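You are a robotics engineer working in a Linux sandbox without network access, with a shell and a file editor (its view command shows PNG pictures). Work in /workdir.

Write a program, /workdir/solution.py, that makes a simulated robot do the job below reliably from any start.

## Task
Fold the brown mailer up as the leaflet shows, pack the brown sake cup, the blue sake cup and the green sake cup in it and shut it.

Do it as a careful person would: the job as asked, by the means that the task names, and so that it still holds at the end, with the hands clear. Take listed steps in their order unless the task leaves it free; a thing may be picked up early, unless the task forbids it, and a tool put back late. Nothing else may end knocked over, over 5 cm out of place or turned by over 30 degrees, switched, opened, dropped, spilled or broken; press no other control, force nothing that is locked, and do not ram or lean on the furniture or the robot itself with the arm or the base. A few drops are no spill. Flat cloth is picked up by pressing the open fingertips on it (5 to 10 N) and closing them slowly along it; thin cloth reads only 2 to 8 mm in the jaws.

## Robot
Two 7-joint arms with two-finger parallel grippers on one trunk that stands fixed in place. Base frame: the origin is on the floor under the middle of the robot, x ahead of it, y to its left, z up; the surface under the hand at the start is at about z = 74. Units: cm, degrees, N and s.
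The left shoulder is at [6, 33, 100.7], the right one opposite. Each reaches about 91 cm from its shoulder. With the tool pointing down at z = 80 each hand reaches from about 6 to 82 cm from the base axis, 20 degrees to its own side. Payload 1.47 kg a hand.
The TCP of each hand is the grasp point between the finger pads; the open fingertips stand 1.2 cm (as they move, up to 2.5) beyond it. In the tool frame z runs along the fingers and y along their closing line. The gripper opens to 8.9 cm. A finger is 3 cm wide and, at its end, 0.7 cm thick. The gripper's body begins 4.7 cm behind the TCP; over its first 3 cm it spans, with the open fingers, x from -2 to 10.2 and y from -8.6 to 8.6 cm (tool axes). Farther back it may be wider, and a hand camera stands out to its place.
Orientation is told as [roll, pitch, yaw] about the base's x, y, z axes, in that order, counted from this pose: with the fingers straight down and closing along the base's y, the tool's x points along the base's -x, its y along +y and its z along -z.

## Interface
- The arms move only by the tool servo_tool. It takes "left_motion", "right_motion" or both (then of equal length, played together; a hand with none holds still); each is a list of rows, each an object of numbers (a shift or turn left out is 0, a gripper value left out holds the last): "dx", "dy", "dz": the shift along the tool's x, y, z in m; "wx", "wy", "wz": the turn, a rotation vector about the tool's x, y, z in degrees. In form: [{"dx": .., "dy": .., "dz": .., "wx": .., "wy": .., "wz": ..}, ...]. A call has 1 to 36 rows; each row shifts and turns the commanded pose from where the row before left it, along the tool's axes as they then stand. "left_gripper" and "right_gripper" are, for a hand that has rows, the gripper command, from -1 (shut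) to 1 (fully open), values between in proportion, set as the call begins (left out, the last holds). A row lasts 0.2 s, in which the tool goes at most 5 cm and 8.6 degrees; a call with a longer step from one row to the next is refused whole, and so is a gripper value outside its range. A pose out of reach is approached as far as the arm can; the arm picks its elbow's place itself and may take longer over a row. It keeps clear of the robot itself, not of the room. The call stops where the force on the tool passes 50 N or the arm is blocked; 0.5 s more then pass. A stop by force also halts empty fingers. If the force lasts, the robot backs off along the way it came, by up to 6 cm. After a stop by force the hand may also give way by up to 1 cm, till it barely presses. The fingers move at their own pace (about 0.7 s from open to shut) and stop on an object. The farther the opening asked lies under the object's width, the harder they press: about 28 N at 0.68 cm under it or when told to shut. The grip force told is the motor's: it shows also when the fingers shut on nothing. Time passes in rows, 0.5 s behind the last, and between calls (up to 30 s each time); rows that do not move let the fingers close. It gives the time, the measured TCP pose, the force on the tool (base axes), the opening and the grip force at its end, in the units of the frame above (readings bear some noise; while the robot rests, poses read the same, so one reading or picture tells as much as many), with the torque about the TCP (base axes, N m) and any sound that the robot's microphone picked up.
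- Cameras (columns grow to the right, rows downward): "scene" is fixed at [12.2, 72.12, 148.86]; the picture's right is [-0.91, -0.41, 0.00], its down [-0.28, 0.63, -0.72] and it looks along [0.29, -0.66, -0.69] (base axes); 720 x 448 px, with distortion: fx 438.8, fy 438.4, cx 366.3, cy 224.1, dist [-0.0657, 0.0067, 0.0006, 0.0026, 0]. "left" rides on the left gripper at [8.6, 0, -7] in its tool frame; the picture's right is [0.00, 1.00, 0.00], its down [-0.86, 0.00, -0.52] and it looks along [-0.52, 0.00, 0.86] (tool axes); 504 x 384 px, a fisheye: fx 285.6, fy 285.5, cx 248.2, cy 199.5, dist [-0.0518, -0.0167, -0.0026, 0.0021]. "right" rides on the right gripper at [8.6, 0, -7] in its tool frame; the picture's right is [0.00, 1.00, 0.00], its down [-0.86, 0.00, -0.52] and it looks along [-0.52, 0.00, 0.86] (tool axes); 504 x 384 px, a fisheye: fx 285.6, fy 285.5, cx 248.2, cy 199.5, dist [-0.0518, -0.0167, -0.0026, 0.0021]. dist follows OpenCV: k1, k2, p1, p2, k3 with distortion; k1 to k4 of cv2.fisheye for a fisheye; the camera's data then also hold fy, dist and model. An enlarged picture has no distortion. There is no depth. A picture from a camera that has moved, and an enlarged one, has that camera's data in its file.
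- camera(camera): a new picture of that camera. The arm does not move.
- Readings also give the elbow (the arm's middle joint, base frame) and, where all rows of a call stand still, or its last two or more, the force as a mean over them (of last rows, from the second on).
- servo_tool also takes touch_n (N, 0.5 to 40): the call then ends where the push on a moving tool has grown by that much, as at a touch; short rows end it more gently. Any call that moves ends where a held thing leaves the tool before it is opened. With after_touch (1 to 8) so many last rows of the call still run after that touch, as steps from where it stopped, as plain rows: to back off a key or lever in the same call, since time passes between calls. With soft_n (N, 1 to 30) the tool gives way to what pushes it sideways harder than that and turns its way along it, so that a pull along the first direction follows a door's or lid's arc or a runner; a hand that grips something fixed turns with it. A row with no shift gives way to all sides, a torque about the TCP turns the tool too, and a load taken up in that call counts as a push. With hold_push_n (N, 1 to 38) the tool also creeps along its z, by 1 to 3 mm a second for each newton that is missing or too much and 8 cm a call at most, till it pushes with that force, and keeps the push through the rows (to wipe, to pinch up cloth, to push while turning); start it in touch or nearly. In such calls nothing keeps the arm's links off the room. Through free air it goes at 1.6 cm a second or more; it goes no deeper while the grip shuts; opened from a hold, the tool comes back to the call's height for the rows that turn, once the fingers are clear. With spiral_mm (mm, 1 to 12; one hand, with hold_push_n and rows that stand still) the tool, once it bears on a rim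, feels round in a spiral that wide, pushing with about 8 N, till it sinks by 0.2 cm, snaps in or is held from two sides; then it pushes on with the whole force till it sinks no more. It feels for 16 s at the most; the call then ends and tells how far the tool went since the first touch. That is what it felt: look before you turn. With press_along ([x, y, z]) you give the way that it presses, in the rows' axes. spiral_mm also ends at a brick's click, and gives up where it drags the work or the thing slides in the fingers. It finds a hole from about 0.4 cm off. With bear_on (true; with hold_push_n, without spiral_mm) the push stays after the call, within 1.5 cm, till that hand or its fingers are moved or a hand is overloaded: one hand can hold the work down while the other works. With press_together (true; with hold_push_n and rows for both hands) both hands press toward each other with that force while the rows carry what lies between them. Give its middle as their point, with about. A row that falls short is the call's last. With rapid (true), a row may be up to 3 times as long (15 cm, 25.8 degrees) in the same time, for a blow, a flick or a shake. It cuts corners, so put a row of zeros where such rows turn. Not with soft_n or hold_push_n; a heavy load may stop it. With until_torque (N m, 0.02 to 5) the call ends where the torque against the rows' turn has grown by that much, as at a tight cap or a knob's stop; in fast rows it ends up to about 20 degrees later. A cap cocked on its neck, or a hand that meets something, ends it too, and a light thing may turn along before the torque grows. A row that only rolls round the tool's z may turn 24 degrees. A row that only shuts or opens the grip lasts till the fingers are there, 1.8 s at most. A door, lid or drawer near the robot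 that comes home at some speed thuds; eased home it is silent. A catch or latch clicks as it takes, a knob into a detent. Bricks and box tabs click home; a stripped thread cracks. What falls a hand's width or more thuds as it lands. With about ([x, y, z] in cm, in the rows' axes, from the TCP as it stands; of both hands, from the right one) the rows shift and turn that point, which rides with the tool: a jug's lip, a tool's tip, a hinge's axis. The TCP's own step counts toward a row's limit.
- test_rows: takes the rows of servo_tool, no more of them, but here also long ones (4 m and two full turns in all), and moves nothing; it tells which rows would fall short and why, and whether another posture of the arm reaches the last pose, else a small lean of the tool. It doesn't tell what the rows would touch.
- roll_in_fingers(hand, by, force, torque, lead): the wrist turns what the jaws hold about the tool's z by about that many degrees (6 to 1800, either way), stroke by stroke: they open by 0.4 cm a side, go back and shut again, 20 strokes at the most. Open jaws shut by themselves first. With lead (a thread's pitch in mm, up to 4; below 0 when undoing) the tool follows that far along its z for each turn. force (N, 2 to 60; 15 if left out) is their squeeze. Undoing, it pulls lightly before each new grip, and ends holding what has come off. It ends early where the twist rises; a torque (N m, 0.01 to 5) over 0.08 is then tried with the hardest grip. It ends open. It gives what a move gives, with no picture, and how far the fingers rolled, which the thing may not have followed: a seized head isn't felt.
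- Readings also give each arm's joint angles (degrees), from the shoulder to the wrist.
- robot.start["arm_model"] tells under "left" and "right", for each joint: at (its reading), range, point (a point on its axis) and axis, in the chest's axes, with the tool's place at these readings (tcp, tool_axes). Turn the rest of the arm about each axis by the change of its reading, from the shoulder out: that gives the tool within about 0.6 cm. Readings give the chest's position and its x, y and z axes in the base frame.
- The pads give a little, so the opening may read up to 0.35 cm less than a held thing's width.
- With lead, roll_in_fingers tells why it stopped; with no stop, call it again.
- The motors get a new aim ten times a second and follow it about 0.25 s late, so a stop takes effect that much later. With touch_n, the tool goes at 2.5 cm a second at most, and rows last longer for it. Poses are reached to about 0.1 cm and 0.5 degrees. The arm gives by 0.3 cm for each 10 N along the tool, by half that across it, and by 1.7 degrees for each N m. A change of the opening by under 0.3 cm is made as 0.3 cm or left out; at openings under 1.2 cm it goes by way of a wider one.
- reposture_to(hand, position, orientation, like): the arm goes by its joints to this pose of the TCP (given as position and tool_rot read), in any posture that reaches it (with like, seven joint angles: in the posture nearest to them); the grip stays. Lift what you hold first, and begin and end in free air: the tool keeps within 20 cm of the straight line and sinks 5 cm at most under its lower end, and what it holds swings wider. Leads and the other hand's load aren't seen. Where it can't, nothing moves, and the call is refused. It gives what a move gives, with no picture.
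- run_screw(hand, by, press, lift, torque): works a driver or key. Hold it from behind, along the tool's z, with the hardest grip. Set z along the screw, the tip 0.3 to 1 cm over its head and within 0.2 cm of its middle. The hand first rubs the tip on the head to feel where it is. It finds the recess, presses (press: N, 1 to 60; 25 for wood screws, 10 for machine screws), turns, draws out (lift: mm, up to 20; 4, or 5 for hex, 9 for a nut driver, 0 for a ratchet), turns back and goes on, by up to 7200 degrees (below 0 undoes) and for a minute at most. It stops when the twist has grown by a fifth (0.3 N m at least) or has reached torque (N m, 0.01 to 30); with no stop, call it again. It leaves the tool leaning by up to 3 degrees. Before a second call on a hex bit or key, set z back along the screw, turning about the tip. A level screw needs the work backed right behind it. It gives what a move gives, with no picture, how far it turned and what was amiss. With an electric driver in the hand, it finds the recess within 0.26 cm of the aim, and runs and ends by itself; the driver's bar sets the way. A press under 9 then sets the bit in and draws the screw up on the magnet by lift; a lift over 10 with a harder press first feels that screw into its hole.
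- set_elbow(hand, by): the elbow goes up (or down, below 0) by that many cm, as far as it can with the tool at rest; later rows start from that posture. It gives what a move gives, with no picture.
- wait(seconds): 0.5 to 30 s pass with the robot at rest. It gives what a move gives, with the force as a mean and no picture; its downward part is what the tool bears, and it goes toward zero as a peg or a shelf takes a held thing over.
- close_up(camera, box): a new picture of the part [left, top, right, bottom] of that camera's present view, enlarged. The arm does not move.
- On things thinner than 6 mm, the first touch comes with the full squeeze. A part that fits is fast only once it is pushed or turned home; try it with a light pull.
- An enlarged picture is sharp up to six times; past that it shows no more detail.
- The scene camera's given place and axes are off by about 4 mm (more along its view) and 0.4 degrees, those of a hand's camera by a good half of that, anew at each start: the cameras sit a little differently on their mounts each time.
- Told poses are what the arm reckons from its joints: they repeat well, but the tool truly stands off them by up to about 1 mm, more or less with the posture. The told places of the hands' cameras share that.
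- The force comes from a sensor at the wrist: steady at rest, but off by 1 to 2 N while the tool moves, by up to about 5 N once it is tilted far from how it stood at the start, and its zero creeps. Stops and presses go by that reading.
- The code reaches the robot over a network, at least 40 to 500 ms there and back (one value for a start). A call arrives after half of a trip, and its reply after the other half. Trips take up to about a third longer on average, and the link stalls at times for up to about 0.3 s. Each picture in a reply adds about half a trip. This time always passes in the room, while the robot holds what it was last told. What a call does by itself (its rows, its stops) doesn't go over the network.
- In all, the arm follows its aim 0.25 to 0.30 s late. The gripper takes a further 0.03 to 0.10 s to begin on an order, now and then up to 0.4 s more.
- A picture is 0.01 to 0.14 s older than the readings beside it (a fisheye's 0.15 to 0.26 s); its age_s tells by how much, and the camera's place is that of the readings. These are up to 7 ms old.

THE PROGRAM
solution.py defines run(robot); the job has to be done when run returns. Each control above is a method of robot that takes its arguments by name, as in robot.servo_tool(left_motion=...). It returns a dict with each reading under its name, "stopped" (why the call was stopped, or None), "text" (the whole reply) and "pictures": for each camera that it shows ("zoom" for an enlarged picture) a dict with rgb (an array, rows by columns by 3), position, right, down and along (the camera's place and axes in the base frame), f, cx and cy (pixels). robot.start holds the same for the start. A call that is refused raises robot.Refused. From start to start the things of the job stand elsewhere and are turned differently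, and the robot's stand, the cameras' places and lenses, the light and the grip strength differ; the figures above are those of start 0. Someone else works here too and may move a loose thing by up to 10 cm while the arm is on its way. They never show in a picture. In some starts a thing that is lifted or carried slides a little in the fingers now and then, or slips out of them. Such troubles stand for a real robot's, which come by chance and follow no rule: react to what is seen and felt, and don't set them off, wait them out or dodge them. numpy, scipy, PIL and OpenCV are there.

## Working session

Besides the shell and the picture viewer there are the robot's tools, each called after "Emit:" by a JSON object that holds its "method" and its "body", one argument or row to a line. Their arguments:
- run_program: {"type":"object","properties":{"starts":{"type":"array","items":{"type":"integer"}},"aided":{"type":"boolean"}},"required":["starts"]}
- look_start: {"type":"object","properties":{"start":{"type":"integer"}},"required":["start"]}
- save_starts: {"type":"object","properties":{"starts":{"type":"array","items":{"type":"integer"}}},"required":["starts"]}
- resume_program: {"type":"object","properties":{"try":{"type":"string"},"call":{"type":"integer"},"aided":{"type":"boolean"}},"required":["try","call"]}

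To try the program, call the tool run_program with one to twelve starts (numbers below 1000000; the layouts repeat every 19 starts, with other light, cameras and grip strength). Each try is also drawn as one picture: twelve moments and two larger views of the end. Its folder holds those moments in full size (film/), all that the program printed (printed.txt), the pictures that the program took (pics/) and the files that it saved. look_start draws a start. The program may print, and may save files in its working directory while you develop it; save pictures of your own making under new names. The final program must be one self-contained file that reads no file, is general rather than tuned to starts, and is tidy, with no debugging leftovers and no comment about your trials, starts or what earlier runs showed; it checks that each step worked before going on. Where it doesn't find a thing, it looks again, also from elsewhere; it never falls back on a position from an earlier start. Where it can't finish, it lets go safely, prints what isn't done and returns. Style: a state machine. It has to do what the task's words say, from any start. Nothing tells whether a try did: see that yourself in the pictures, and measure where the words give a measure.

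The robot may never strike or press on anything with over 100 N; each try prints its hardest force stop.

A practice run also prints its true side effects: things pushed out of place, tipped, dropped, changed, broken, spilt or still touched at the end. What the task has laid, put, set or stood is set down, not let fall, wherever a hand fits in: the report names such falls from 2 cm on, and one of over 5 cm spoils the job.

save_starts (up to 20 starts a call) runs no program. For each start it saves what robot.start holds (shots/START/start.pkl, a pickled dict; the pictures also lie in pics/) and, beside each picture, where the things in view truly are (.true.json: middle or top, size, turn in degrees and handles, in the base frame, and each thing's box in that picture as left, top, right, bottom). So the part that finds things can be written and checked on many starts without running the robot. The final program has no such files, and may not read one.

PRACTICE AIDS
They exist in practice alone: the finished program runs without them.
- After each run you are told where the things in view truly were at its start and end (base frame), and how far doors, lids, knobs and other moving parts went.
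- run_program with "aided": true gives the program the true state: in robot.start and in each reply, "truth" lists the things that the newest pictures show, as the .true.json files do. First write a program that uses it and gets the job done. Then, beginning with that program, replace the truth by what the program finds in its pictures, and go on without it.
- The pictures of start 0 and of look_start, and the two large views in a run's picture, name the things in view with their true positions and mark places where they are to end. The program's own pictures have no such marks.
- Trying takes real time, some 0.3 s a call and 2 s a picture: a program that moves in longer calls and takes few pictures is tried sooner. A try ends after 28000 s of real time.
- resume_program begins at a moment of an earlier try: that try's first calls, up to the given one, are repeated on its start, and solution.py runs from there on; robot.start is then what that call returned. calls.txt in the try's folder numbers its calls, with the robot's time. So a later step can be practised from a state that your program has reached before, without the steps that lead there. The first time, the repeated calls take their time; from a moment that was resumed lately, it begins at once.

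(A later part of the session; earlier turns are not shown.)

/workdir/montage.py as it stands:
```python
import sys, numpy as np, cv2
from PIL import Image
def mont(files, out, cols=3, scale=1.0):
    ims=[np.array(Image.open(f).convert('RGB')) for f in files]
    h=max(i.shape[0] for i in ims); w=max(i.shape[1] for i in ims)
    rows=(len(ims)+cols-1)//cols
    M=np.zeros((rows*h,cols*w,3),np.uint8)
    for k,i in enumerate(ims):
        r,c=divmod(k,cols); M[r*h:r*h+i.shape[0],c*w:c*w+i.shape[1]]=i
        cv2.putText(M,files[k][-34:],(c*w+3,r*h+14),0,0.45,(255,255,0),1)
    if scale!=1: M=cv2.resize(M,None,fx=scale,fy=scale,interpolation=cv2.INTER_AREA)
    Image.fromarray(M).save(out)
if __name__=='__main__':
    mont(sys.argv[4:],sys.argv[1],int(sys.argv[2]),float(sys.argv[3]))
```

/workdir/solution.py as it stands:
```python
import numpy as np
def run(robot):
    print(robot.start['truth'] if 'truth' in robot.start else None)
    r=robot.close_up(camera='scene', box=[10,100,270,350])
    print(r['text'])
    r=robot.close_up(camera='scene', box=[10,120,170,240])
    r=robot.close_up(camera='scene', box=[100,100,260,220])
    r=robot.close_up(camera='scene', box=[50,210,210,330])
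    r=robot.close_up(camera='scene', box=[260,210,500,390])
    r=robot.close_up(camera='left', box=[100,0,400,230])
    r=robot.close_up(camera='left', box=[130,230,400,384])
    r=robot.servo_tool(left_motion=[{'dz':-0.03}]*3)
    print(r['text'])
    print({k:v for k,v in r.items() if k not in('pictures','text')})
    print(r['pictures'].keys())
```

Emit:
{"method": "run_program", "body": {
  "starts": [5],
  "aided": true
}}

```text
start 5: the program ran to its end; ended at 4 s after 8 calls; force stops 0; side effects: none; picture: runs/002_start5/film.png
truly, at the start (base frame, cm): brown mailer middle [32.7, 15.8, 74.1], turned -109.0 degrees; sake cup middle [49.9, -20.2, 76.8], turned -90.0 degrees; brown mailer inside top [33.1, 15.7, 74.3], turned -109.0 degrees; sake cup middle [41.4, -20.2, 76.8], turned -90.0 degrees; sake cup middle [32.9, -20.2, 76.8], turned -90.0 degrees; order board middle [41.4, -20.2, 74.4], turned -90.0 degrees; brown mailer back wall middle [40.6, 13.1, 74.1], turned to -0.0 degrees (shut 90.0, open 0.0); brown mailer lid middle [48.3, 10.5, 74.1], turned to -0.0 degrees (shut 90.0, open 0.0); brown mailer right lid wing middle [44.8, 0.1, 74.1], turned to 0.0 degrees (shut 90.0, open 0.0); brown mailer left back ear middle [44.2, 24.3, 74.1], turned to 0.0 degrees (shut 90.0, open 0.0); brown mailer left lid wing middle [51.8, 21.0, 74.1], turned to 0.0 degrees (shut 90.0, open 0.0); brown mailer tuck flap middle [55.7, 8.0, 74.1], turned to -0.0 degrees (shut 90.0, open 0.0); brown mailer left outer wall middle [36.9, 28.1, 74.1], turned to -0.0 degrees (shut 90.0, open 0.0); brown mailer right back ear middle [36.7, 2.1, 74.1], turned to 0.0 degrees (shut 90.0, open 0.0); brown mailer left wall top middle [38.0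, 31.4, 74.1], turned to -0.0 degrees (shut 90.0, open 0.0); brown mailer front wall middle [24.9, 18.5, 74.1], turned to 0.0 degrees (shut 90.0, open 0.0)
truly, at the end (base frame, cm): brown mailer middle [32.7, 15.8, 74.1], turned -109.0 degrees; sake cup middle [49.9, -20.2, 76.8], turned -90.0 degrees; brown mailer inside top [33.1, 15.7, 74.3], turned -109.0 degrees; sake cup middle [41.4, -20.2, 76.8], turned -90.0 degrees; sake cup middle [32.9, -20.2, 76.8], turned -90.0 degrees; order board middle [41.4, -20.2, 74.4], turned -90.0 degrees; brown mailer right lid wing middle [44.8, 0.1, 74.1], turned to 0.0 degrees (shut 90.0, open 0.0); brown mailer right back ear middle [36.7, 2.1, 74.1], turned to 0.0 degrees (shut 90.0, open 0.0); brown mailer right inner wall middle [26.4, -3.0, 74.1], turned to -0.0 degrees (shut 90.0, open 0.0); brown mailer right wall top middle [27.5, 0.2, 74.1], turned to -0.0 degrees (shut 90.0, open 0.0); brown mailer tuck flap middle [55.7, 8.0, 74.1], turned to -0.0 degrees (shut 90.0, open 0.0); brown mailer right outer wall middle [28.6, 3.5, 74.1], turned to -0.0 degrees (shut 90.0, open 0.0); brown mailer lid middle [48.3, 10.5, 74.1], turned to -0.0 degrees (shut 90.0, open 0.0); brown mailer back wall middle [40.6, 13.1, 74.1], turned to -0.0 degrees (shut 90.0, open 0.0); brown mailer left back ear middle [44.2, 24.3, 74.1], turned to 0.0 degrees (shut 90.0, open 0.0); brown mailer left lid wing middle [51.8, 21.0, 74.1], turned to 0.0 degrees (shut 90.0, open 0.0)
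truly, parts that move: brown mailer back wall turns from 90 (shut) to 0 (open) degrees: -0 at the start, -0 to -0 on the way, -0 at the end; brown mailer lid turns from 90 (shut) to 0 (open) degrees: -0 at the start, -0 to -0 on the way, -0 at the end; brown mailer right lid wing turns from 90 (shut) to 0 (open) degrees: 0 at the start, 0 to 0 on the way, 0 at the end; brown mailer left back ear turns from 90 (shut) to 0 (open) degrees: 0 at the start, 0 to 0 on the way, 0 at the end; brown mailer left lid wing turns from 90 (shut) to 0 (open) degrees: 0 at the start, 0 to 0 on the way, 0 at the end; brown mailer tuck flap turns from 90 (shut) to 0 (open) degrees: -0 at the start, -0 to -0 on the way, -0 at the end; brown mailer left outer wall turns from 90 (shut) to 0 (open) degrees: -0 at the start, -0 to -0 on the way, -0 at the end; brown mailer right back ear turns from 90 (shut) to 0 (open) degrees: 0 at the start, 0 to 0 on the way, 0 at the end
side', 'top': [33.1, 15.7, 74.3], 'size': [15.2, 7.6], 'yaw': -109.0}, {'name': 'sake cup', 'centre': [41.4, -20.2, 76.8], 'size': [4.0, 4.0, 3.8], 'yaw': -90.0, 'tilt': 0, 'foot_top_z': [74.9, 78.7]}, {'name': 'sake cup', 'centre': [32.9, -20.2, 76.8], 'size': [3.6, 3.6, 3.8], 'yaw': -90.0, 'tilt': 0, 'foot_top_z': [74.9, 78.7]}, {'name': 'order board', 'centre': [41.4, -20.2, 74.4], 'size': [11.0, 26.0, 0.9], 'yaw': -90.0, 'tilt': 0, 'foot_top_z': [74.0, 74.9]}, {'name': 'brown mailer right lid wing', 'centre': [44.8, 0.1, 74.1], 'handles': [[45.0, -2.4, 74.1]], 'moves': 'turns', 'axis': [-0.95, 0.32, 0.0], 'pivot': [45.4, 2.3, 74.1], 'now': 0.0, 'shut_open': [90.0, 0.0]}, {'name': 'brown mailer right back ear', 'centre': [36.7, 2.1, 74.1], 'handles': [[35.8, 0.6, 74.1]], 'moves': 'turns', 'axis': [-0.95, 0.32, 0.0], 'pivot':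 [37.6, 4.1, 74.1], 'now': 0.0, 'shut_open': [90.0, 0.0]}, {'name': 'brown mailer right inner wall', 'centre': [26.4, -3.0, 74.1], 'handles': [[25.6, -5.2, 74.1]], 'moves': 'turns', 'axis': [-0.95, 0.32, 0.0], 'pivot': [27.4, -0.1, 74.1], 'now': -0.0, 'shut_open': [90.0, 0.0]}, {'name': 'brown mailer right wall top', 'centre': [27.5, 0.2, 74.1], 'moves': 'turns', 'axis': [-0.95, 0.32, 0.0], 'pivot': [27.6, 0.5, 74.1], 'now': -0.0, 'shut_open': [90.0, 0.0]}, {'name': 'brown mailer tuck flap', 'centre': [55.7, 8.0, 74.1], 'handles': [[57.6, 7.4, 74.1]], 'moves': 'turns', 'axis': [-0.32, -0.95, 0.0], 'pivot': [53.0, 8.9, 74.1], 'now': -0.0, 'shut_open': [90.0, 0.0]}, {'name': 'brown mailer right outer wall', 'centre': [28.6, 3.5, 74.1], 'moves': 'turns', 'axis': [-0.95, 0.32, 0.0], 'pivot': [29.6, 6.5, 74.1], 'now': -0.0, 'shut_open': [90.0, 0.0]}, {'name': 'brown mailer lid', 'centre': [48.3, 10.5, 74.1], 'moves': 'turns', 'axis': [-0.32, -0.95, 0.0], 'pivot': [43.6, 12.1, 74.1], 'now': -0.0, 'shut_open': [90.0, 0.0]}, {'name': 'brown mailer back wall', 'centre': [40.6, 13.1, 74.1], 'moves': 'turns', 'axis': [-0.32, -0.95, 0.0], 'pivot': [37.6, 14.2, 74.1], 'now': -0.0, 'shut_open': [90.0, 0.0]}, {'name': 'brown mailer left back ear', 'centre': [44.2, 24.3, 74.1], 'handles': [[44.4, 26.0, 74.1]], 'moves': 'turns', 'axis': [0.95, -0.32, 0.0], 'pivot': [43.7, 22.1, 74.1], 'now': 0.0, 'shut_open': [90.0, 0.0]}, {'name': 'brown mailer left lid wing', 'centre': [51.8, 21.0, 74.1], 'handles': [[53.5, 22.8, 74.1]], 'moves': 'turns', 'axis': [0.95, -0.32, 0.0], 'pivot': [51.0, 18.8, 74.1], 'now': 0.0, 'shut_open': [90.0, 0.0]}]}
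dict_keys([])
```

```bash
cd /workdir; ls -R runs/002_start5; cat runs/002_start5/printed.txt | cut -c1-1500; cat runs/002_start5/calls.txt
```

```text
runs/002_start5:
calls.txt
film
film.png
pics
printed.txt
solution.py

runs/002_start5/film:
00_0s.png
01_0s.png
02_0s.png
03_0s.png
04_0s.png
05_0s.png
06_4s.png
07_4s.png
08_4s.png
09_4s.png
10_4s.png
11_4s.png

runs/002_start5/pics:
000_left.json
000_left.png
000_right.json
000_right.png
000_scene.json
000_scene.png
001_zoom.json
001_zoom.png
002_zoom.json
002_zoom.png
003_zoom.json
003_zoom.png
004_zoom.json
004_zoom.png
005_zoom.json
005_zoom.png
006_zoom.json
006_zoom.png
007_zoom.json
007_zoom.png
[{'name': 'brown mailer', 'centre': [32.7, 15.8, 74.1], 'size': [19.6, 10.3, 0.3], 'yaw': -109.0, 'tilt': 0, 'foot_top_z': [74.0, 74.3]}, {'name': 'sake cup', 'centre': [49.9, -20.2, 76.8], 'size': [4.4, 4.4, 3.8], 'yaw': -90.0, 'tilt': 0, 'foot_top_z': [74.9, 78.7]}, {'name': 'brown mailer inside', 'top': [33.1, 15.7, 74.3], 'size': [15.2, 7.6], 'yaw': -109.0}, {'name': 'sake cup', 'centre': [41.4, -20.2, 76.8], 'size': [4.0, 4.0, 3.8], 'yaw': -90.0, 'tilt': 0, 'foot_top_z': [74.9, 78.7]}, {'name': 'sake cup', 'centre': [32.9, -20.2, 76.8], 'size': [3.6, 3.6, 3.8], 'yaw': -90.0, 'tilt': 0, 'foot_top_z': [74.9, 78.7]}, {'name': 'order board', 'centre': [41.4, -20.2, 74.4], 'size': [11.0, 26.0, 0.9], 'yaw': -90.0, 'tilt': 0, 'foot_top_z': [74.0, 74.9]}, {'name': 'brown mailer back wall', 'centre': [40.6, 13.1, 74.1], 'moves': 'turns', 'axis': [-0.32, -0.95, 0.0], 'pivot': [37.6, 14.2, 74.1], 'now': -0.0, 'shut_open': [90.0, 0.0]}, {'name': 'brown mailer lid', 'centre': [48.3, 10.5, 74.1], 'moves': 'turns', 'axis': [-0.32, -0.95, 0.0], 'pivot': [43.6, 12.1, 74.1], 'now': -0.0, 'shut_open': [90.0, 0.0]}, {'name': 'brown mailer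 right lid wing', 'centre': [44.8, 0.1, 74.1], 'handles': [[45.0, -2.4, 74.1]], 'moves': 'turns', 'axis': [-0.95, 0.32, 0.0], 'pivot': [45.4, 2.3, 74.1], 'now': 0.0, 'shut_open': [90.0, 0.0]}, {'name': 'brown mailer left back ear', 'centre': [44.2, 24.3, 74.1], 'handles': [[44.4, 26.0, 74.1]], 'moves': 'turns', 'axis': [0.95, -0.32, 0.0], 'pivot': [43.7, 22
1.72 times; it has an f, cx and cy of its own
time_s: 3.4
left_position: [43.63, 15.11, 112.64]
left_tool_rot: [0.0, -0.1, 0.1]
left_contact_force: [-0.1, -0.1, -0.1]
left_ft_torque: [0.03, -0.01, 0.0]
left_opening: 8.9
left_finger_force: 0.0
left_joint angles: [40.0, -11.2, -12.6, 102.5, -2.5, 88.5, -152.2]
left_elbow: [6.2, 34.31, 130.4]
right_position: [47.28, -19.54, 97.26]
right_tool_rot: [0.2, -0.1, 0.4]
right_contact_force: [0.2, 0.1, -0.1]
right_ft_torque: [-0.02, 0.02, 0.0]
right_opening: 8.9
right_finger_force: 0.0
right_joint angles: [78.6, -13.1, -56.8, 123.4, -12.0, 64.2, -152.6]
right_elbow: [9.5, -37.6, 129.88]
left joints allow a turn about the tool's z of: [20.0, -330.0]
chest position: [-0.0, -0.03, 100.68]
chest axes: [[1.0, 0.0, 0.0], [0.0, 1.0, 0.0], [0.0, 0.0, 1.0]]
{'stopped': None, 'time_s': 3.4, 'left_position': [43.63, 15.11, 112.64], 'left_tool_rot': [0.0, -0.1, 0.1], 'left_contact_force': [-0.1, -0.1, -0.1], 'left_ft_torque': [0.03, -0.01, 0.0], 'left_opening': 8.9, 'left_finger_force': 0.0, 'left_joint angles': [40.0, -11.2, -12.6, 102.5, -2.5, 88.5, -152.2], 'left_elbow': [6.2, 34.31, 130.4], 'right_position': [47.28, -19.54, 97.26], 'right_tool_rot': [0.2, -0.1, 0.4], 'right_contact_force': [0.2, 0.1, -0.1], 'right_ft_torque': [-0.02, 0.02, 0.0], 'right_opening': 8.9, 'right_finger_force': 0.0, 'right_joint angles': [78.6, -13.1, -56.8, 123.4, -12.0, 64.2, -152.6], 'right_elbow': [9.5, -37.6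, 129.88], "left joints allow a turn about the tool's z of": [20.0, -330.0], 'chest position': [-0.0, -0.03, 100.68], 'chest axes': [[1.0, 0.0, 0.0], [0.0, 1.0, 0.0], [0.0, 0.0, 1.0]], 'truth': [{'name': 'brown mailer', 'centre': [32.7, 15.8, 74.1], 'size': [19.6, 10.3, 0.3], 'yaw': -109.0, 'tilt': 0, 'foot_top_z': [74.0, 74.3]}, {'name': 'sake cup', 'centre': [49.9, -20.2, 76.8], 'size': [4.4, 4.4, 3.8], 'yaw': -90.0, 'tilt': 0, 'foot_top_z': [74.9, 78.7]}, {'name': 'brown mailer inside', 'top': [33.1, 15.7, 74.3], 'size': [15.2, 7.6], 'yaw': -109.0}, {'name': 'sake cup', 'centre': [41.4, -20.2, 76.8], 'size': [4.0, 4.0, 3.8], 'yaw': -90.0, 'tilt': 0, 'foot_top_z': [74.9, 78.7]}, {'name': 'sake cup', 'centre': [32.9, -20.2, 76.8], 'size': [3.6, 3.6, 3.8], 'yaw': -90.0, 'tilt': 0, 'foot_top_z': [74.9, 78.7]}, {'name': 'order board', 'centre':
dict_keys([])
1 0.1 s close_up
2 0.5 s close_up
3 0.8 s close_up
4 1.1 s close_up
5 1.4 s close_up
6 1.7 s close_up
7 2.0 s close_up
8 3.4 s servo_tool
```

View /workdir/runs/002_start5/pics/001_zoom.png

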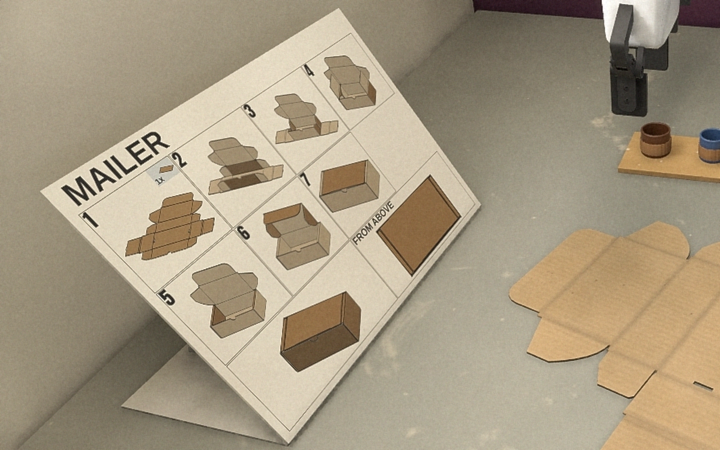

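View /workdir/runs/002_start5/pics/005_zoom.png

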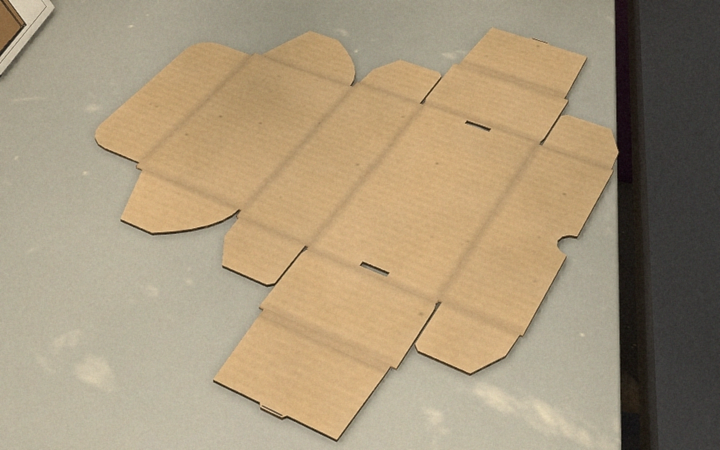

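View /workdir/runs/002_start5/film.png

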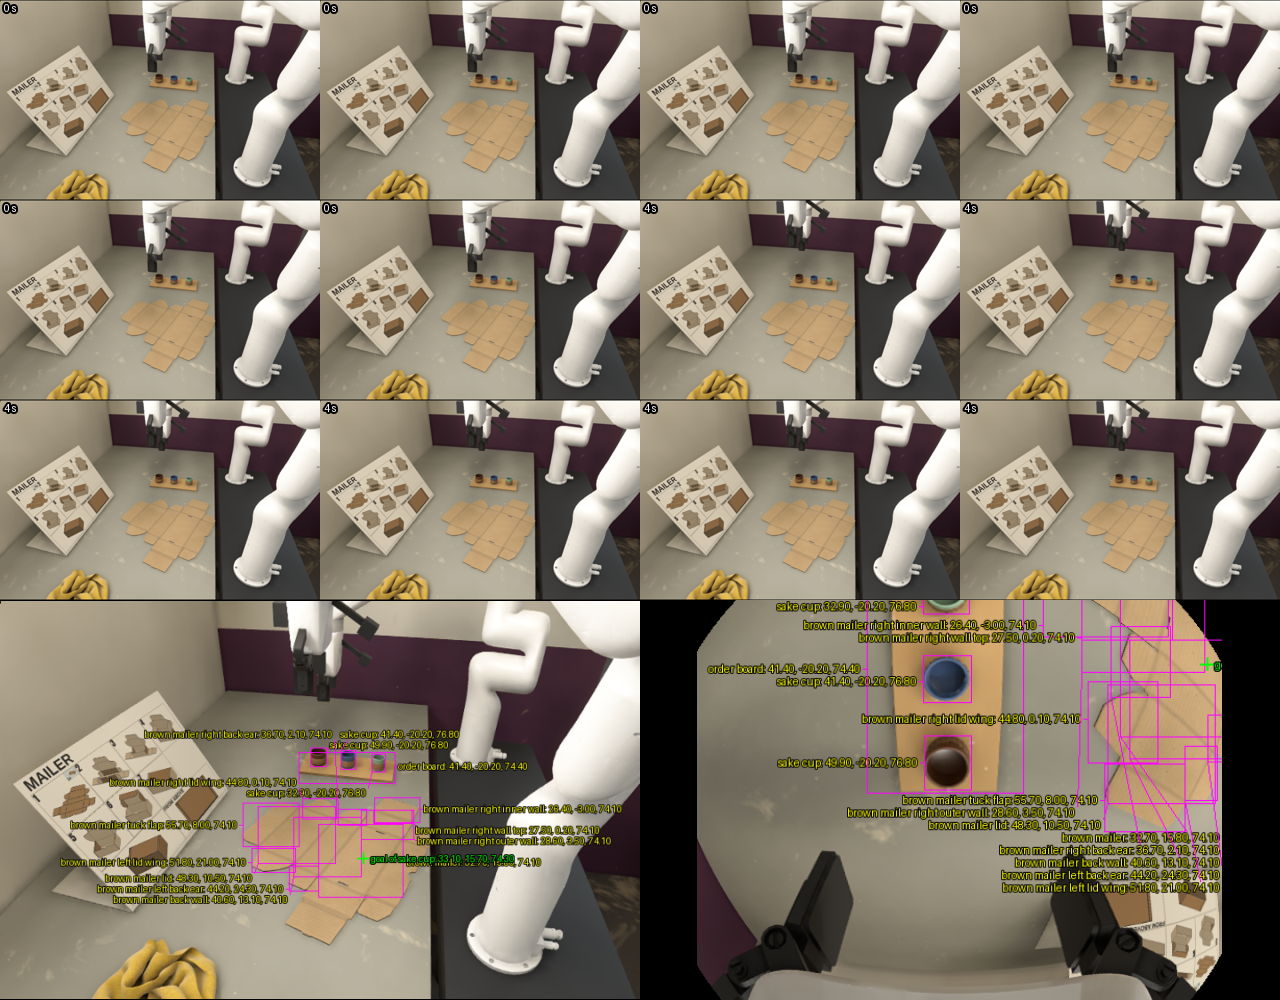

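```bash
cd /workdir; cat > lib0.py <<'EOF'
import numpy as np, cv2, json
from scipy.spatial.transform import Rotation as Rot
R0=np.array([[-1,0,0],[0,1,0],[0,0,-1.]])
def rpy(r,p,y): return Rot.from_euler('xyz',[r,p,y],degrees=True).as_matrix()@R0
class Bot:
    def __init__(s,robot):
        s.r=robot; s.last=robot.start
    def pose(s,h):
        return np.array(s.last[h+'_position'],float), rpy(*s.last[h+'_tool_rot'])
    def rows(s,h,way,step=4.0,ang=8.0):
        p,R=s.pose(h); rows=[]
        for q,Q in way:
            q=np.array(q,float)
            w=Rot.from_matrix(R.T@Q).as_rotvec(degrees=True)
            n=max(1,int(np.ceil(max(np.linalg.norm(q-p)/step,np.linalg.norm(w)/ang))))
            d=(q-p)/n; dR=Rot.from_rotvec(w/n,degrees=True).as_matrix()
            for i in range(n):
                t=R.T@d/100
                rows.append(dict(dx=t[0],dy=t[1],dz=t[2],wx=w[0]/n,wy=w[1]/n,wz=w[2]/n))
                R=R@dR
            p=q
        return [{k:float(v) for k,v in r.items()} for r in rows]
    def go(s,h,way,grip=None,step=4.0,ang=8.0,**kw):
        rows=s.rows(h,way,step,ang)
        for i in range(0,len(rows),36):
            a={h+'_motion':rows[i:i+36]}
            if grip is not None: a[h+'_gripper']=grip
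            s.last=s.r.servo_tool(**a,**kw)
            if s.last['stopped']: break
        L=s.last
        print(h,L['time_s'],L[h+'_position'],L[h+'_tool_rot'],'F',L[h+'_contact_force'],'o',L[h+'_opening'],'J',L[h+'_joint angles'],L['stopped'])
        return L
EOF
cat lib0.py > solution.py; cat >> solution.py <<'EOF'
def run(robot):
    b=Bot(robot)
    b.go('right',[([40,-35,105],rpy(0,0,0))])
    b.go('left',[([36,15,100],rpy(0,25,0))])
    r=robot.camera(camera='left'); print(r['text'][:300])
    robot.close_up(camera='left',box=[130,20,380,210])
    b.go('left',[([58,15,96],rpy(0,-25,0))])
    r=robot.camera(camera='left')
    robot.close_up(camera='left',box=[0,0,252,192])
    robot.close_up(camera='left',box=[252,0,504,192])
    robot.close_up(camera='left',box=[126,60,378,252])
    b.go('left',[([58,15,92],rpy(0,-50,0))])
    r=robot.camera(camera='left')
    robot.close_up(camera='left',box=[50,0,252,152])
    robot.close_up(camera='left',box=[252,0,454,152])
    robot.close_up(camera='left',box=[50,100,252,252])
    robot.close_up(camera='left',box=[252,100,454,252])
    for o in (0.5,0,-0.5,-1):
        b.go('left',[b.pose('left')]*3,grip=o)
        robot.camera(camera='left')
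        robot.camera(camera='scene')
EOF
```

```text
(no output)
```

Emit:
{"method": "run_program", "body": {
  "starts": [5]
}}

```text
start 5: the program ran to its end; ended at 19 s after 27 calls; force stops 0; side effects: none; picture: runs/003_start5/film.png
truly, at the start (base frame, cm): brown mailer middle [32.7, 15.8, 74.1], turned -109.0 degrees; sake cup middle [49.9, -20.2, 76.8], turned -90.0 degrees; brown mailer inside top [33.1, 15.7, 74.3], turned -109.0 degrees; sake cup middle [41.4, -20.2, 76.8], turned -90.0 degrees; sake cup middle [32.9, -20.2, 76.8], turned -90.0 degrees; order board middle [41.4, -20.2, 74.4], turned -90.0 degrees; brown mailer back wall middle [40.6, 13.1, 74.1], turned to -0.0 degrees (shut 90.0, open 0.0); brown mailer lid middle [48.3, 10.5, 74.1], turned to -0.0 degrees (shut 90.0, open 0.0); brown mailer right lid wing middle [44.8, 0.1, 74.1], turned to 0.0 degrees (shut 90.0, open 0.0); brown mailer left back ear middle [44.2, 24.3, 74.1], turned to 0.0 degrees (shut 90.0, open 0.0); brown mailer left lid wing middle [51.8, 21.0, 74.1], turned to 0.0 degrees (shut 90.0, open 0.0); brown mailer tuck flap middle [55.7, 8.0, 74.1], turned to -0.0 degrees (shut 90.0, open 0.0); brown mailer left outer wall middle [36.9, 28.1, 74.1], turned to -0.0 degrees (shut 90.0, open 0.0); brown mailer right back ear middle [36.7, 2.1, 74.1], turned to 0.0 degrees (shut 90.0, open 0.0); brown mailer left wall top middle [38.0, 31.4, 74.1], turned to -0.0 degrees (shut 90.0, open 0.0); brown mailer front wall middle [24.9, 18.5, 74.1], turned to 0.0 degrees (shut 90.0, open 0.0)
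truly, at the end (base frame, cm): brown mailer middle [32.7, 15.8, 74.1], turned -109.0 degrees; sake cup middle [49.9, -20.2, 76.8], turned -90.0 degrees; brown mailer inside top [33.1, 15.7, 74.3], turned -109.0 degrees; sake cup middle [41.4, -20.2, 76.8], turned -90.0 degrees; sake cup middle [32.9, -20.2, 76.8], turned -90.0 degrees; brown mailer tuck flap middle [55.7, 8.0, 74.1], turned to -0.0 degrees (shut 90.0, open 0.0); brown mailer left lid wing middle [51.8, 21.0, 74.1], turned to 0.0 degrees (shut 90.0, open 0.0); brown mailer lid middle [48.3, 10.5, 74.1], turned to -0.0 degrees (shut 90.0, open 0.0); brown mailer left back ear middle [44.2, 24.3, 74.1], turned to 0.0 degrees (shut 90.0, open 0.0); mailer leaflet middle [81.3, 17.9, 87.3], turned -94.0 degrees; brown mailer back wall middle [40.6, 13.1, 74.1], turned to -0.0 degrees (shut 90.0, open 0.0); brown mailer right lid wing middle [44.8, 0.1, 74.1], turned to 0.0 degrees (shut 90.0, open 0.0); brown mailer left outer wall middle [36.9, 28.1, 74.1], turned to -0.0 degrees (shut 90.0, open 0.0); brown mailer right back ear middle [36.7, 2.1, 74.1], turned to 0.0 degrees (shut 90.0, open 0.0); brown mailer left wall top middle [38.0, 31.4, 74.1], turned to -0.0 degrees (shut 90.0, open 0.0); brown mailer left inner wall middle [39.1, 34.6, 74.1], turned to -0.0 degrees (shut 90.0, open 0.0)
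truly, parts that move: brown mailer back wall turns from 90 (shut) to 0 (open) degrees: -0 at the start, -0 to -0 on the way, -0 at the end; brown mailer lid turns from 90 (shut) to 0 (open) degrees: -0 at the start, -0 to -0 on the way, -0 at the end; brown mailer right lid wing turns from 90 (shut) to 0 (open) degrees: 0 at the start, 0 to 0 on the way, 0 at the end; brown mailer left back ear turns from 90 (shut) to 0 (open) degrees: 0 at the start, 0 to 0 on the way, 0 at the end; brown mailer left lid wing turns from 90 (shut) to 0 (open) degrees: 0 at the start, 0 to 0 on the way, 0 at the end; brown mailer tuck flap turns from 90 (shut) to 0 (open) degrees: -0 at the start, -0 to -0 on the way, -0 at the end; brown mailer left outer wall turns from 90 (shut) to 0 (open) degrees: -0 at the start, -0 to -0 on the way, -0 at the end; brown mailer right back ear turns from 90 (shut) to 0 (open) degrees: 0 at the start, 0 to 0 on the way, 0 at the end
right 1.8 [39.98, -35.0, 105.04] [0.3, -0.3, -0.1] F [-0.2, -0.3, 0.2] o 8.9 J [58.0, -42.8, -43.7, 127.5, -27.9, 86.3, -155.3] None
left 3.4 [35.97, 15.05, 99.98] [0.2, 25.1, 0.2] F [0.0, 0.0, -0.3] o 8.9 J [40.0, -5.5, -15.4, 116.4, 8.7, 92.0, -156.4] None
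taken
left 6.1 [58.09, 14.92, 96.11] [-0.3, -24.9, 0.1] F [0.4, -0.1, 0.3] o 8.9 J [35.7, 2.1, -14.8, 124.3, -15.3, 31.1, -147.4] None
left 8.9 [58.04, 15.02, 92.06] [-0.3, -50.2, 0.1] F [0.9, -0.4, 0.4] o 8.9 J [37.2, 4.9, -20.1, 130.4, -107.0, 12.4, -60.1] None
left 11.9 [58.0, 15.03, 91.97] [-0.1, -50.0, 0.0] F [0.9, -0.1, 0.5] o 6.69 J [37.2, 4.9, -20.0, 130.5, -106.4, 12.5, -60.7] None
left 14.1 [58.0, 15.03, 91.97] [-0.1, -50.0, 0.0] F [0.8, -0.1, 0.6] o 4.48 J [37.2, 4.9, -20.0, 130.5, -106.4, 12.5, -60.7] None
left 16.4 [58.0, 15.02, 91.98] [-0.1, -50.0, 0.0] F [0.9, -0.2, 0.6] o 2.21 J [37.2, 4.9, -20.0, 130.5, -106.4, 12.5, -60.7] None
left 18.6 [58.0, 15.02, 91.97] [-0.1, -50.0, 0.0] F [0.9, -0.1, 0.5] o 0.0 J [37.2, 4.9, -20.0, 130.5, -106.4, 12.5, -60.7] None
```

```bash
cd /workdir/runs/003_start5/pics; ls *.png; python3 /workdir/montage.py /workdir/tmp/m.png 3 1 $(ls *.png | sed -n 4,14p)
```

```text
000_left.png
000_right.png
000_scene.png
003_left.png
004_zoom.png
007_left.png
008_zoom.png
009_zoom.png
010_zoom.png
012_left.png
013_zoom.png
014_zoom.png
015_zoom.png
016_zoom.png
019_left.png
020_scene.png
022_left.png
023_scene.png
025_left.png
026_scene.png
028_left.png
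029_scene.png
```

View /workdir/tmp/m.png

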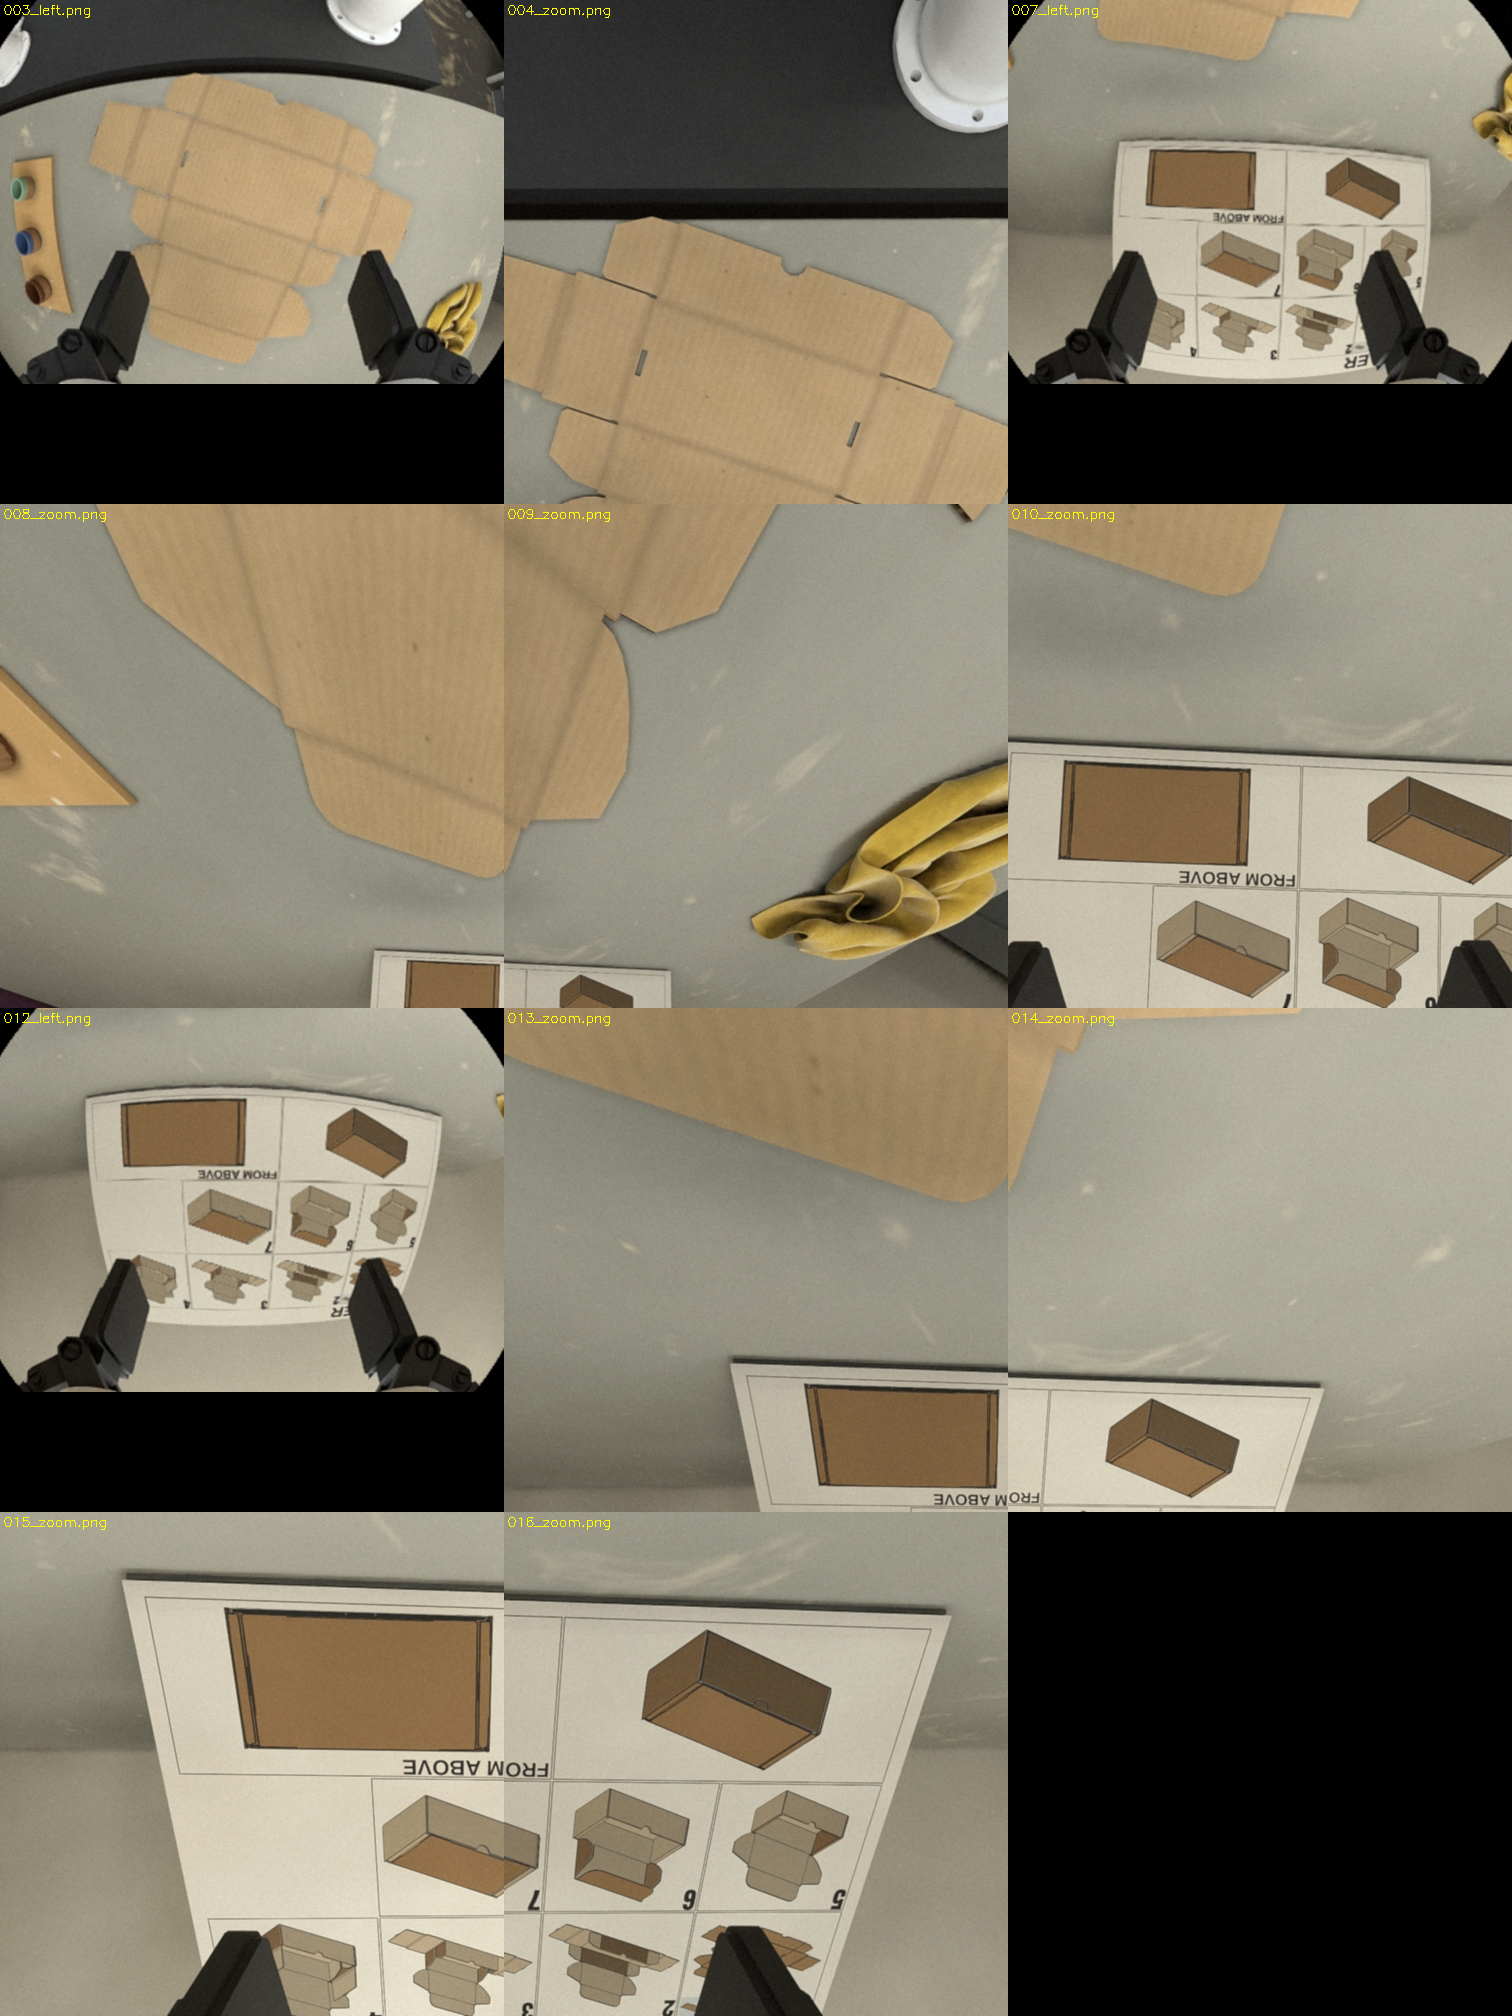

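```bash
cd /workdir; cat lib0.py > solution.py; cat >> solution.py <<'EOF'
def run(robot):
    b=Bot(robot)
    b.go('right',[([40,-35,105],rpy(0,0,0))])
    b.go('left',[([60,18,106],rpy(0,-20,0))])
    b.go('left',[([70,18,106],rpy(0,-30,0))])
    r=robot.camera(camera='left')
    robot.close_up(camera='left',box=[100,100,252,252])
    robot.close_up(camera='left',box=[252,100,404,252])
    b.go('left',[([50,18,106],rpy(0,0,0))])
    b.go('left',[([45,10,92],rpy(0,0,0))])
    # right camera looks at left gripper
    b.go('right',[([45,-12,98],rpy(0,0,90))])
    b.go('right',[([45,-8,90],rpy(50,0,0)@np.linalg.inv(R0)@rpy(0,0,90))])
    robot.camera(camera='right')
    for o in (1,0,-1):
        b.go('left',[b.pose('left')]*3,grip=o)
        robot.close_up(camera='right',box=[152,50,352,250])
    b.go('left',[([45,10,92],rpy(0,0,90))])
    for o in (1,0.5,0,-0.5,-1):
        b.go('left',[b.pose('left')]*3,grip=o)
        robot.close_up(camera='right',box=[152,50,352,250])
EOF
```

```text
(no output)
```

Emit:
{"method": "run_program", "body": {
  "starts": [5]
}}

```text
start 5: the program ran to its end; ended at 34 s after 28 calls; force stops 0; side effects: none; picture: runs/004_start5/film.png
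truly, at the start (base frame, cm): brown mailer middle [32.7, 15.8, 74.1], turned -109.0 degrees; sake cup middle [49.9, -20.2, 76.8], turned -90.0 degrees; brown mailer inside top [33.1, 15.7, 74.3], turned -109.0 degrees; sake cup middle [41.4, -20.2, 76.8], turned -90.0 degrees; sake cup middle [32.9, -20.2, 76.8], turned -90.0 degrees; order board middle [41.4, -20.2, 74.4], turned -90.0 degrees; brown mailer back wall middle [40.6, 13.1, 74.1], turned to -0.0 degrees (shut 90.0, open 0.0); brown mailer lid middle [48.3, 10.5, 74.1], turned to -0.0 degrees (shut 90.0, open 0.0); brown mailer right lid wing middle [44.8, 0.1, 74.1], turned to 0.0 degrees (shut 90.0, open 0.0); brown mailer left back ear middle [44.2, 24.3, 74.1], turned to 0.0 degrees (shut 90.0, open 0.0); brown mailer left lid wing middle [51.8, 21.0, 74.1], turned to 0.0 degrees (shut 90.0, open 0.0); brown mailer tuck flap middle [55.7, 8.0, 74.1], turned to -0.0 degrees (shut 90.0, open 0.0); brown mailer left outer wall middle [36.9, 28.1, 74.1], turned to -0.0 degrees (shut 90.0, open 0.0); brown mailer right back ear middle [36.7, 2.1, 74.1], turned to 0.0 degrees (shut 90.0, open 0.0); brown mailer left wall top middle [38.0, 31.4, 74.1], turned to -0.0 degrees (shut 90.0, open 0.0); brown mailer front wall middle [24.9, 18.5, 74.1], turned to 0.0 degrees (shut 90.0, open 0.0)
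truly, at the end (base frame, cm): brown mailer middle [32.7, 15.8, 74.1], turned -109.0 degrees; sake cup middle [49.9, -20.2, 76.8], turned -90.0 degrees; brown mailer inside top [33.1, 15.7, 74.3], turned -109.0 degrees; sake cup middle [41.4, -20.2, 76.8], turned -90.0 degrees; sake cup middle [32.9, -20.2, 76.8], turned -90.0 degrees; brown mailer lid middle [48.3, 10.5, 74.1], turned to -0.0 degrees (shut 90.0, open 0.0); brown mailer back wall middle [40.6, 13.1, 74.1], turned to -0.0 degrees (shut 90.0, open 0.0); brown mailer right lid wing middle [44.8, 0.1, 74.1], turned to 0.0 degrees (shut 90.0, open 0.0); brown mailer tuck flap middle [55.7, 8.0, 74.1], turned to -0.0 degrees (shut 90.0, open 0.0); brown mailer right back ear middle [36.7, 2.1, 74.1], turned to 0.0 degrees (shut 90.0, open 0.0); brown mailer left lid wing middle [51.8, 21.0, 74.1], turned to 0.0 degrees (shut 90.0, open 0.0); brown mailer left back ear middle [44.2, 24.3, 74.1], turned to 0.0 degrees (shut 90.0, open 0.0); brown mailer right outer wall middle [28.6, 3.5, 74.1], turned to -0.0 degrees (shut 90.0, open 0.0); order board middle [41.4, -20.2, 74.4], turned -90.0 degrees; brown mailer left outer wall middle [36.9, 28.1, 74.1], turned to -0.0 degrees (shut 90.0, open 0.0); brown mailer right wall top middle [27.5, 0.2, 74.1], turned to -0.0 degrees (shut 90.0, open 0.0)
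truly, parts that move: brown mailer back wall turns from 90 (shut) to 0 (open) degrees: -0 at the start, -0 to -0 on the way, -0 at the end; brown mailer lid turns from 90 (shut) to 0 (open) degrees: -0 at the start, -0 to -0 on the way, -0 at the end; brown mailer right lid wing turns from 90 (shut) to 0 (open) degrees: 0 at the start, 0 to 0 on the way, 0 at the end; brown mailer left back ear turns from 90 (shut) to 0 (open) degrees: 0 at the start, 0 to 0 on the way, 0 at the end; brown mailer left lid wing turns from 90 (shut) to 0 (open) degrees: 0 at the start, 0 to 0 on the way, 0 at the end; brown mailer tuck flap turns from 90 (shut) to 0 (open) degrees: -0 at the start, -0 to -0 on the way, -0 at the end; brown mailer left outer wall turns from 90 (shut) to 0 (open) degrees: -0 at the start, -0 to -0 on the way, -0 at the end; brown mailer right back ear turns from 90 (shut) to 0 (open) degrees: 0 at the start, 0 to 0 on the way, 0 at the end
right 1.8 [39.98, -35.0, 105.04] [0.3, -0.3, -0.1] F [-0.2, -0.3, 0.2] o 8.9 J [58.0, -42.8, -43.7, 127.5, -27.9, 86.3, -155.3] None
left 3.5 [60.06, 18.04, 105.99] [0.1, -19.6, -0.1] F [0.4, 0.2, 0.0] o 8.9 J [34.8, 1.5, -17.5, 106.2, -6.6, 53.7, -159.7] None
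left 4.8 [69.93, 17.98, 106.1] [0.2, -30.3, -0.3] F [0.1, -0.4, 0.4] o 8.9 J [30.9, 14.5, -17.8, 95.6, -4.7, 41.3, -162.7] None
left 7.5 [50.05, 17.89, 105.95] [-0.1, -0.3, 0.3] F [0.4, 0.0, -0.2] o 8.9 J [32.5, -3.1, -13.2, 105.1, -0.7, 77.5, -160.2] None
left 9.2 [44.97, 9.98, 92.06] [0.1, 0.1, -0.2] F [-0.2, -0.1, 0.2] o 8.9 J [37.1, -0.1, -6.5, 125.1, -0.1, 55.2, -149.5] None
right 12.9 [44.47, -14.64, 98.83] [0.4, -0.2, 80.1] F [0.9, 0.1, -0.6] o 8.9 J [160.8, -110.5, -34.6, 114.3, -89.6, 147.6, -175.4] None
right 14.6 [44.44, -14.56, 98.74] [0.3, -0.1, 80.1] F [-0.1, -0.3, 0.2] o 8.9 J [160.8, -110.5, -34.8, 114.4, -89.6, 147.5, -175.4] None
left 16.2 [44.94, 9.99, 92.02] [0.1, 0.1, -0.2] F [0.1, -0.1, 0.1] o 8.9 J [37.1, -0.2, -6.5, 125.2, 0.0, 55.1, -149.6] None
left 18.2 [44.94, 9.99, 92.02] [0.1, 0.1, -0.2] F [0.1, -0.1, 0.1] o 4.42 J [37.1, -0.2, -6.5, 125.2, 0.0, 55.1, -149.6] None
left 20.2 [44.94, 9.99, 92.02] [0.1, 0.1, -0.2] F [0.1, 0.0, 0.1] o 0.0 J [37.1, -0.2, -6.5, 125.2, 0.0, 55.1, -149.6] None
left 23.7 [44.94, 9.99, 91.97] [0.1, 0.1, 90.2] F [0.1, -0.1, 0.0] o 0.0 J [35.5, -0.2, -4.9, 125.3, 0.2, 55.0, -59.3] None
left 25.6 [44.94, 9.98, 91.98] [0.1, 0.1, 90.1] F [0.0, 0.0, 0.0] o 8.9 J [35.5, -0.2, -4.9, 125.3, 0.2, 55.0, -59.4] None
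left 27.4 [44.94, 9.98, 91.98] [0.1, 0.1, 90.1] F [0.0, -0.1, -0.1] o 6.69 J [35.5, -0.2, -4.9, 125.3, 0.1, 54.9, -59.4] None
left 29.3 [44.94, 9.98, 91.98] [0.1, 0.1, 90.1] F [0.0, 0.0, 0.0] o 4.48 J [35.5, -0.2, -4.9, 125.3, 0.1, 54.9, -59.4] None
left 31.1 [44.94, 9.98, 91.98] [0.1, 0.1, 90.1] F [0.1, -0.1, -0.1] o 2.21 J [35.5, -0.2, -4.9, 125.3, 0.2, 54.9, -59.4] None
left 33.1 [44.94, 9.98, 91.98] [0.1, 0.1, 90.1] F [0.1, 0.0, 0.0] o 0.0 J [35.5, -0.2, -4.9, 125.3, 0.2, 54.9, -59.4] None
```

```bash
cd /workdir/runs/004_start5/pics; ls *.png; python3 - <<'EOF'
from PIL import Image
import glob
f=sorted(glob.glob('*zoom.png'))
a,b=[Image.open(x).rotate(180) for x in f[:2]]
M=Image.new('RGB',(1008,504)); M.paste(b,(0,0)); M.paste(a,(504,0)); M.save('/workdir/tmp/m.png')
EOF
```

```text
000_left.png
000_right.png
000_scene.png
004_left.png
005_zoom.png
007_zoom.png
013_right.png
015_zoom.png
018_zoom.png
020_zoom.png
024_zoom.png
026_zoom.png
029_zoom.png
031_zoom.png
033_zoom.png
```

View /workdir/tmp/m.png

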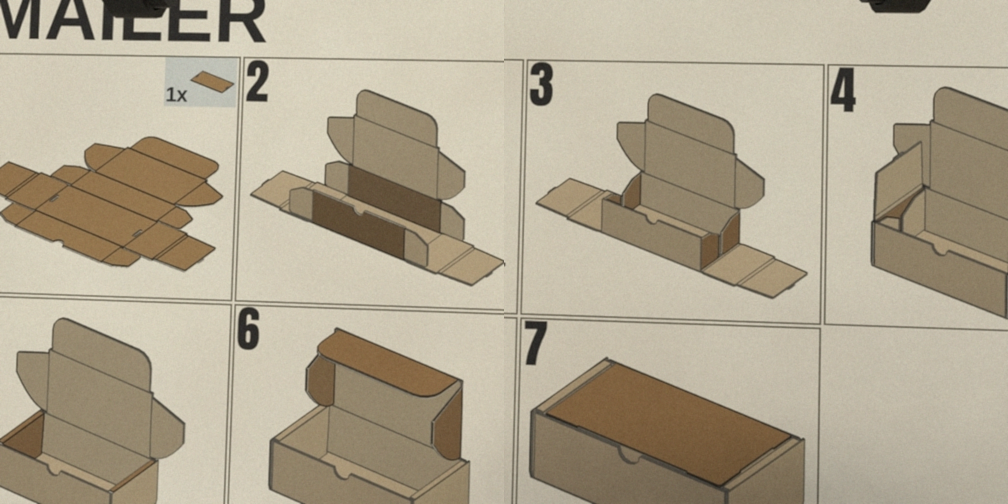

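```bash
cd /workdir/runs/004_start5/pics; python3 /workdir/montage.py /workdir/tmp/m.png 3 0.7 013_right.png 015_zoom.png 020_zoom.png 024_zoom.png 026_zoom.png 031_zoom.png; python3 -c "
import importlib.metadata as m
print(sorted((d.metadata['Name'],d.version) for d in m.distributions()))"; which gcc g++ cc
```

```text
[('PyOpenGL', '3.1.10'), ('absl-py', '2.2.2'), ('etils', '1.12.0'), ('fsspec', '2024.12.0'), ('glfw', '2.10.0'), ('importlib_resources', '6.4.4'), ('mujoco', '3.10.0'), ('numpy', '2.3.5'), ('opencv-python-headless', '4.12.0.88'), ('pillow', '12.3.0'), ('scipy', '1.16.1'), ('typing_extensions', '4.15.0'), ('zipp', '3.21.0')]which: no gcc in (/usr/local/sbin:/usr/local/bin:/usr/sbin:/usr/bin:/sbin:/bin)
which: no g++ in (/usr/local/sbin:/usr/local/bin:/usr/sbin:/usr/bin:/sbin:/bin)
which: no cc in (/usr/local/sbin:/usr/local/bin:/usr/sbin:/usr/bin:/sbin:/bin)
```

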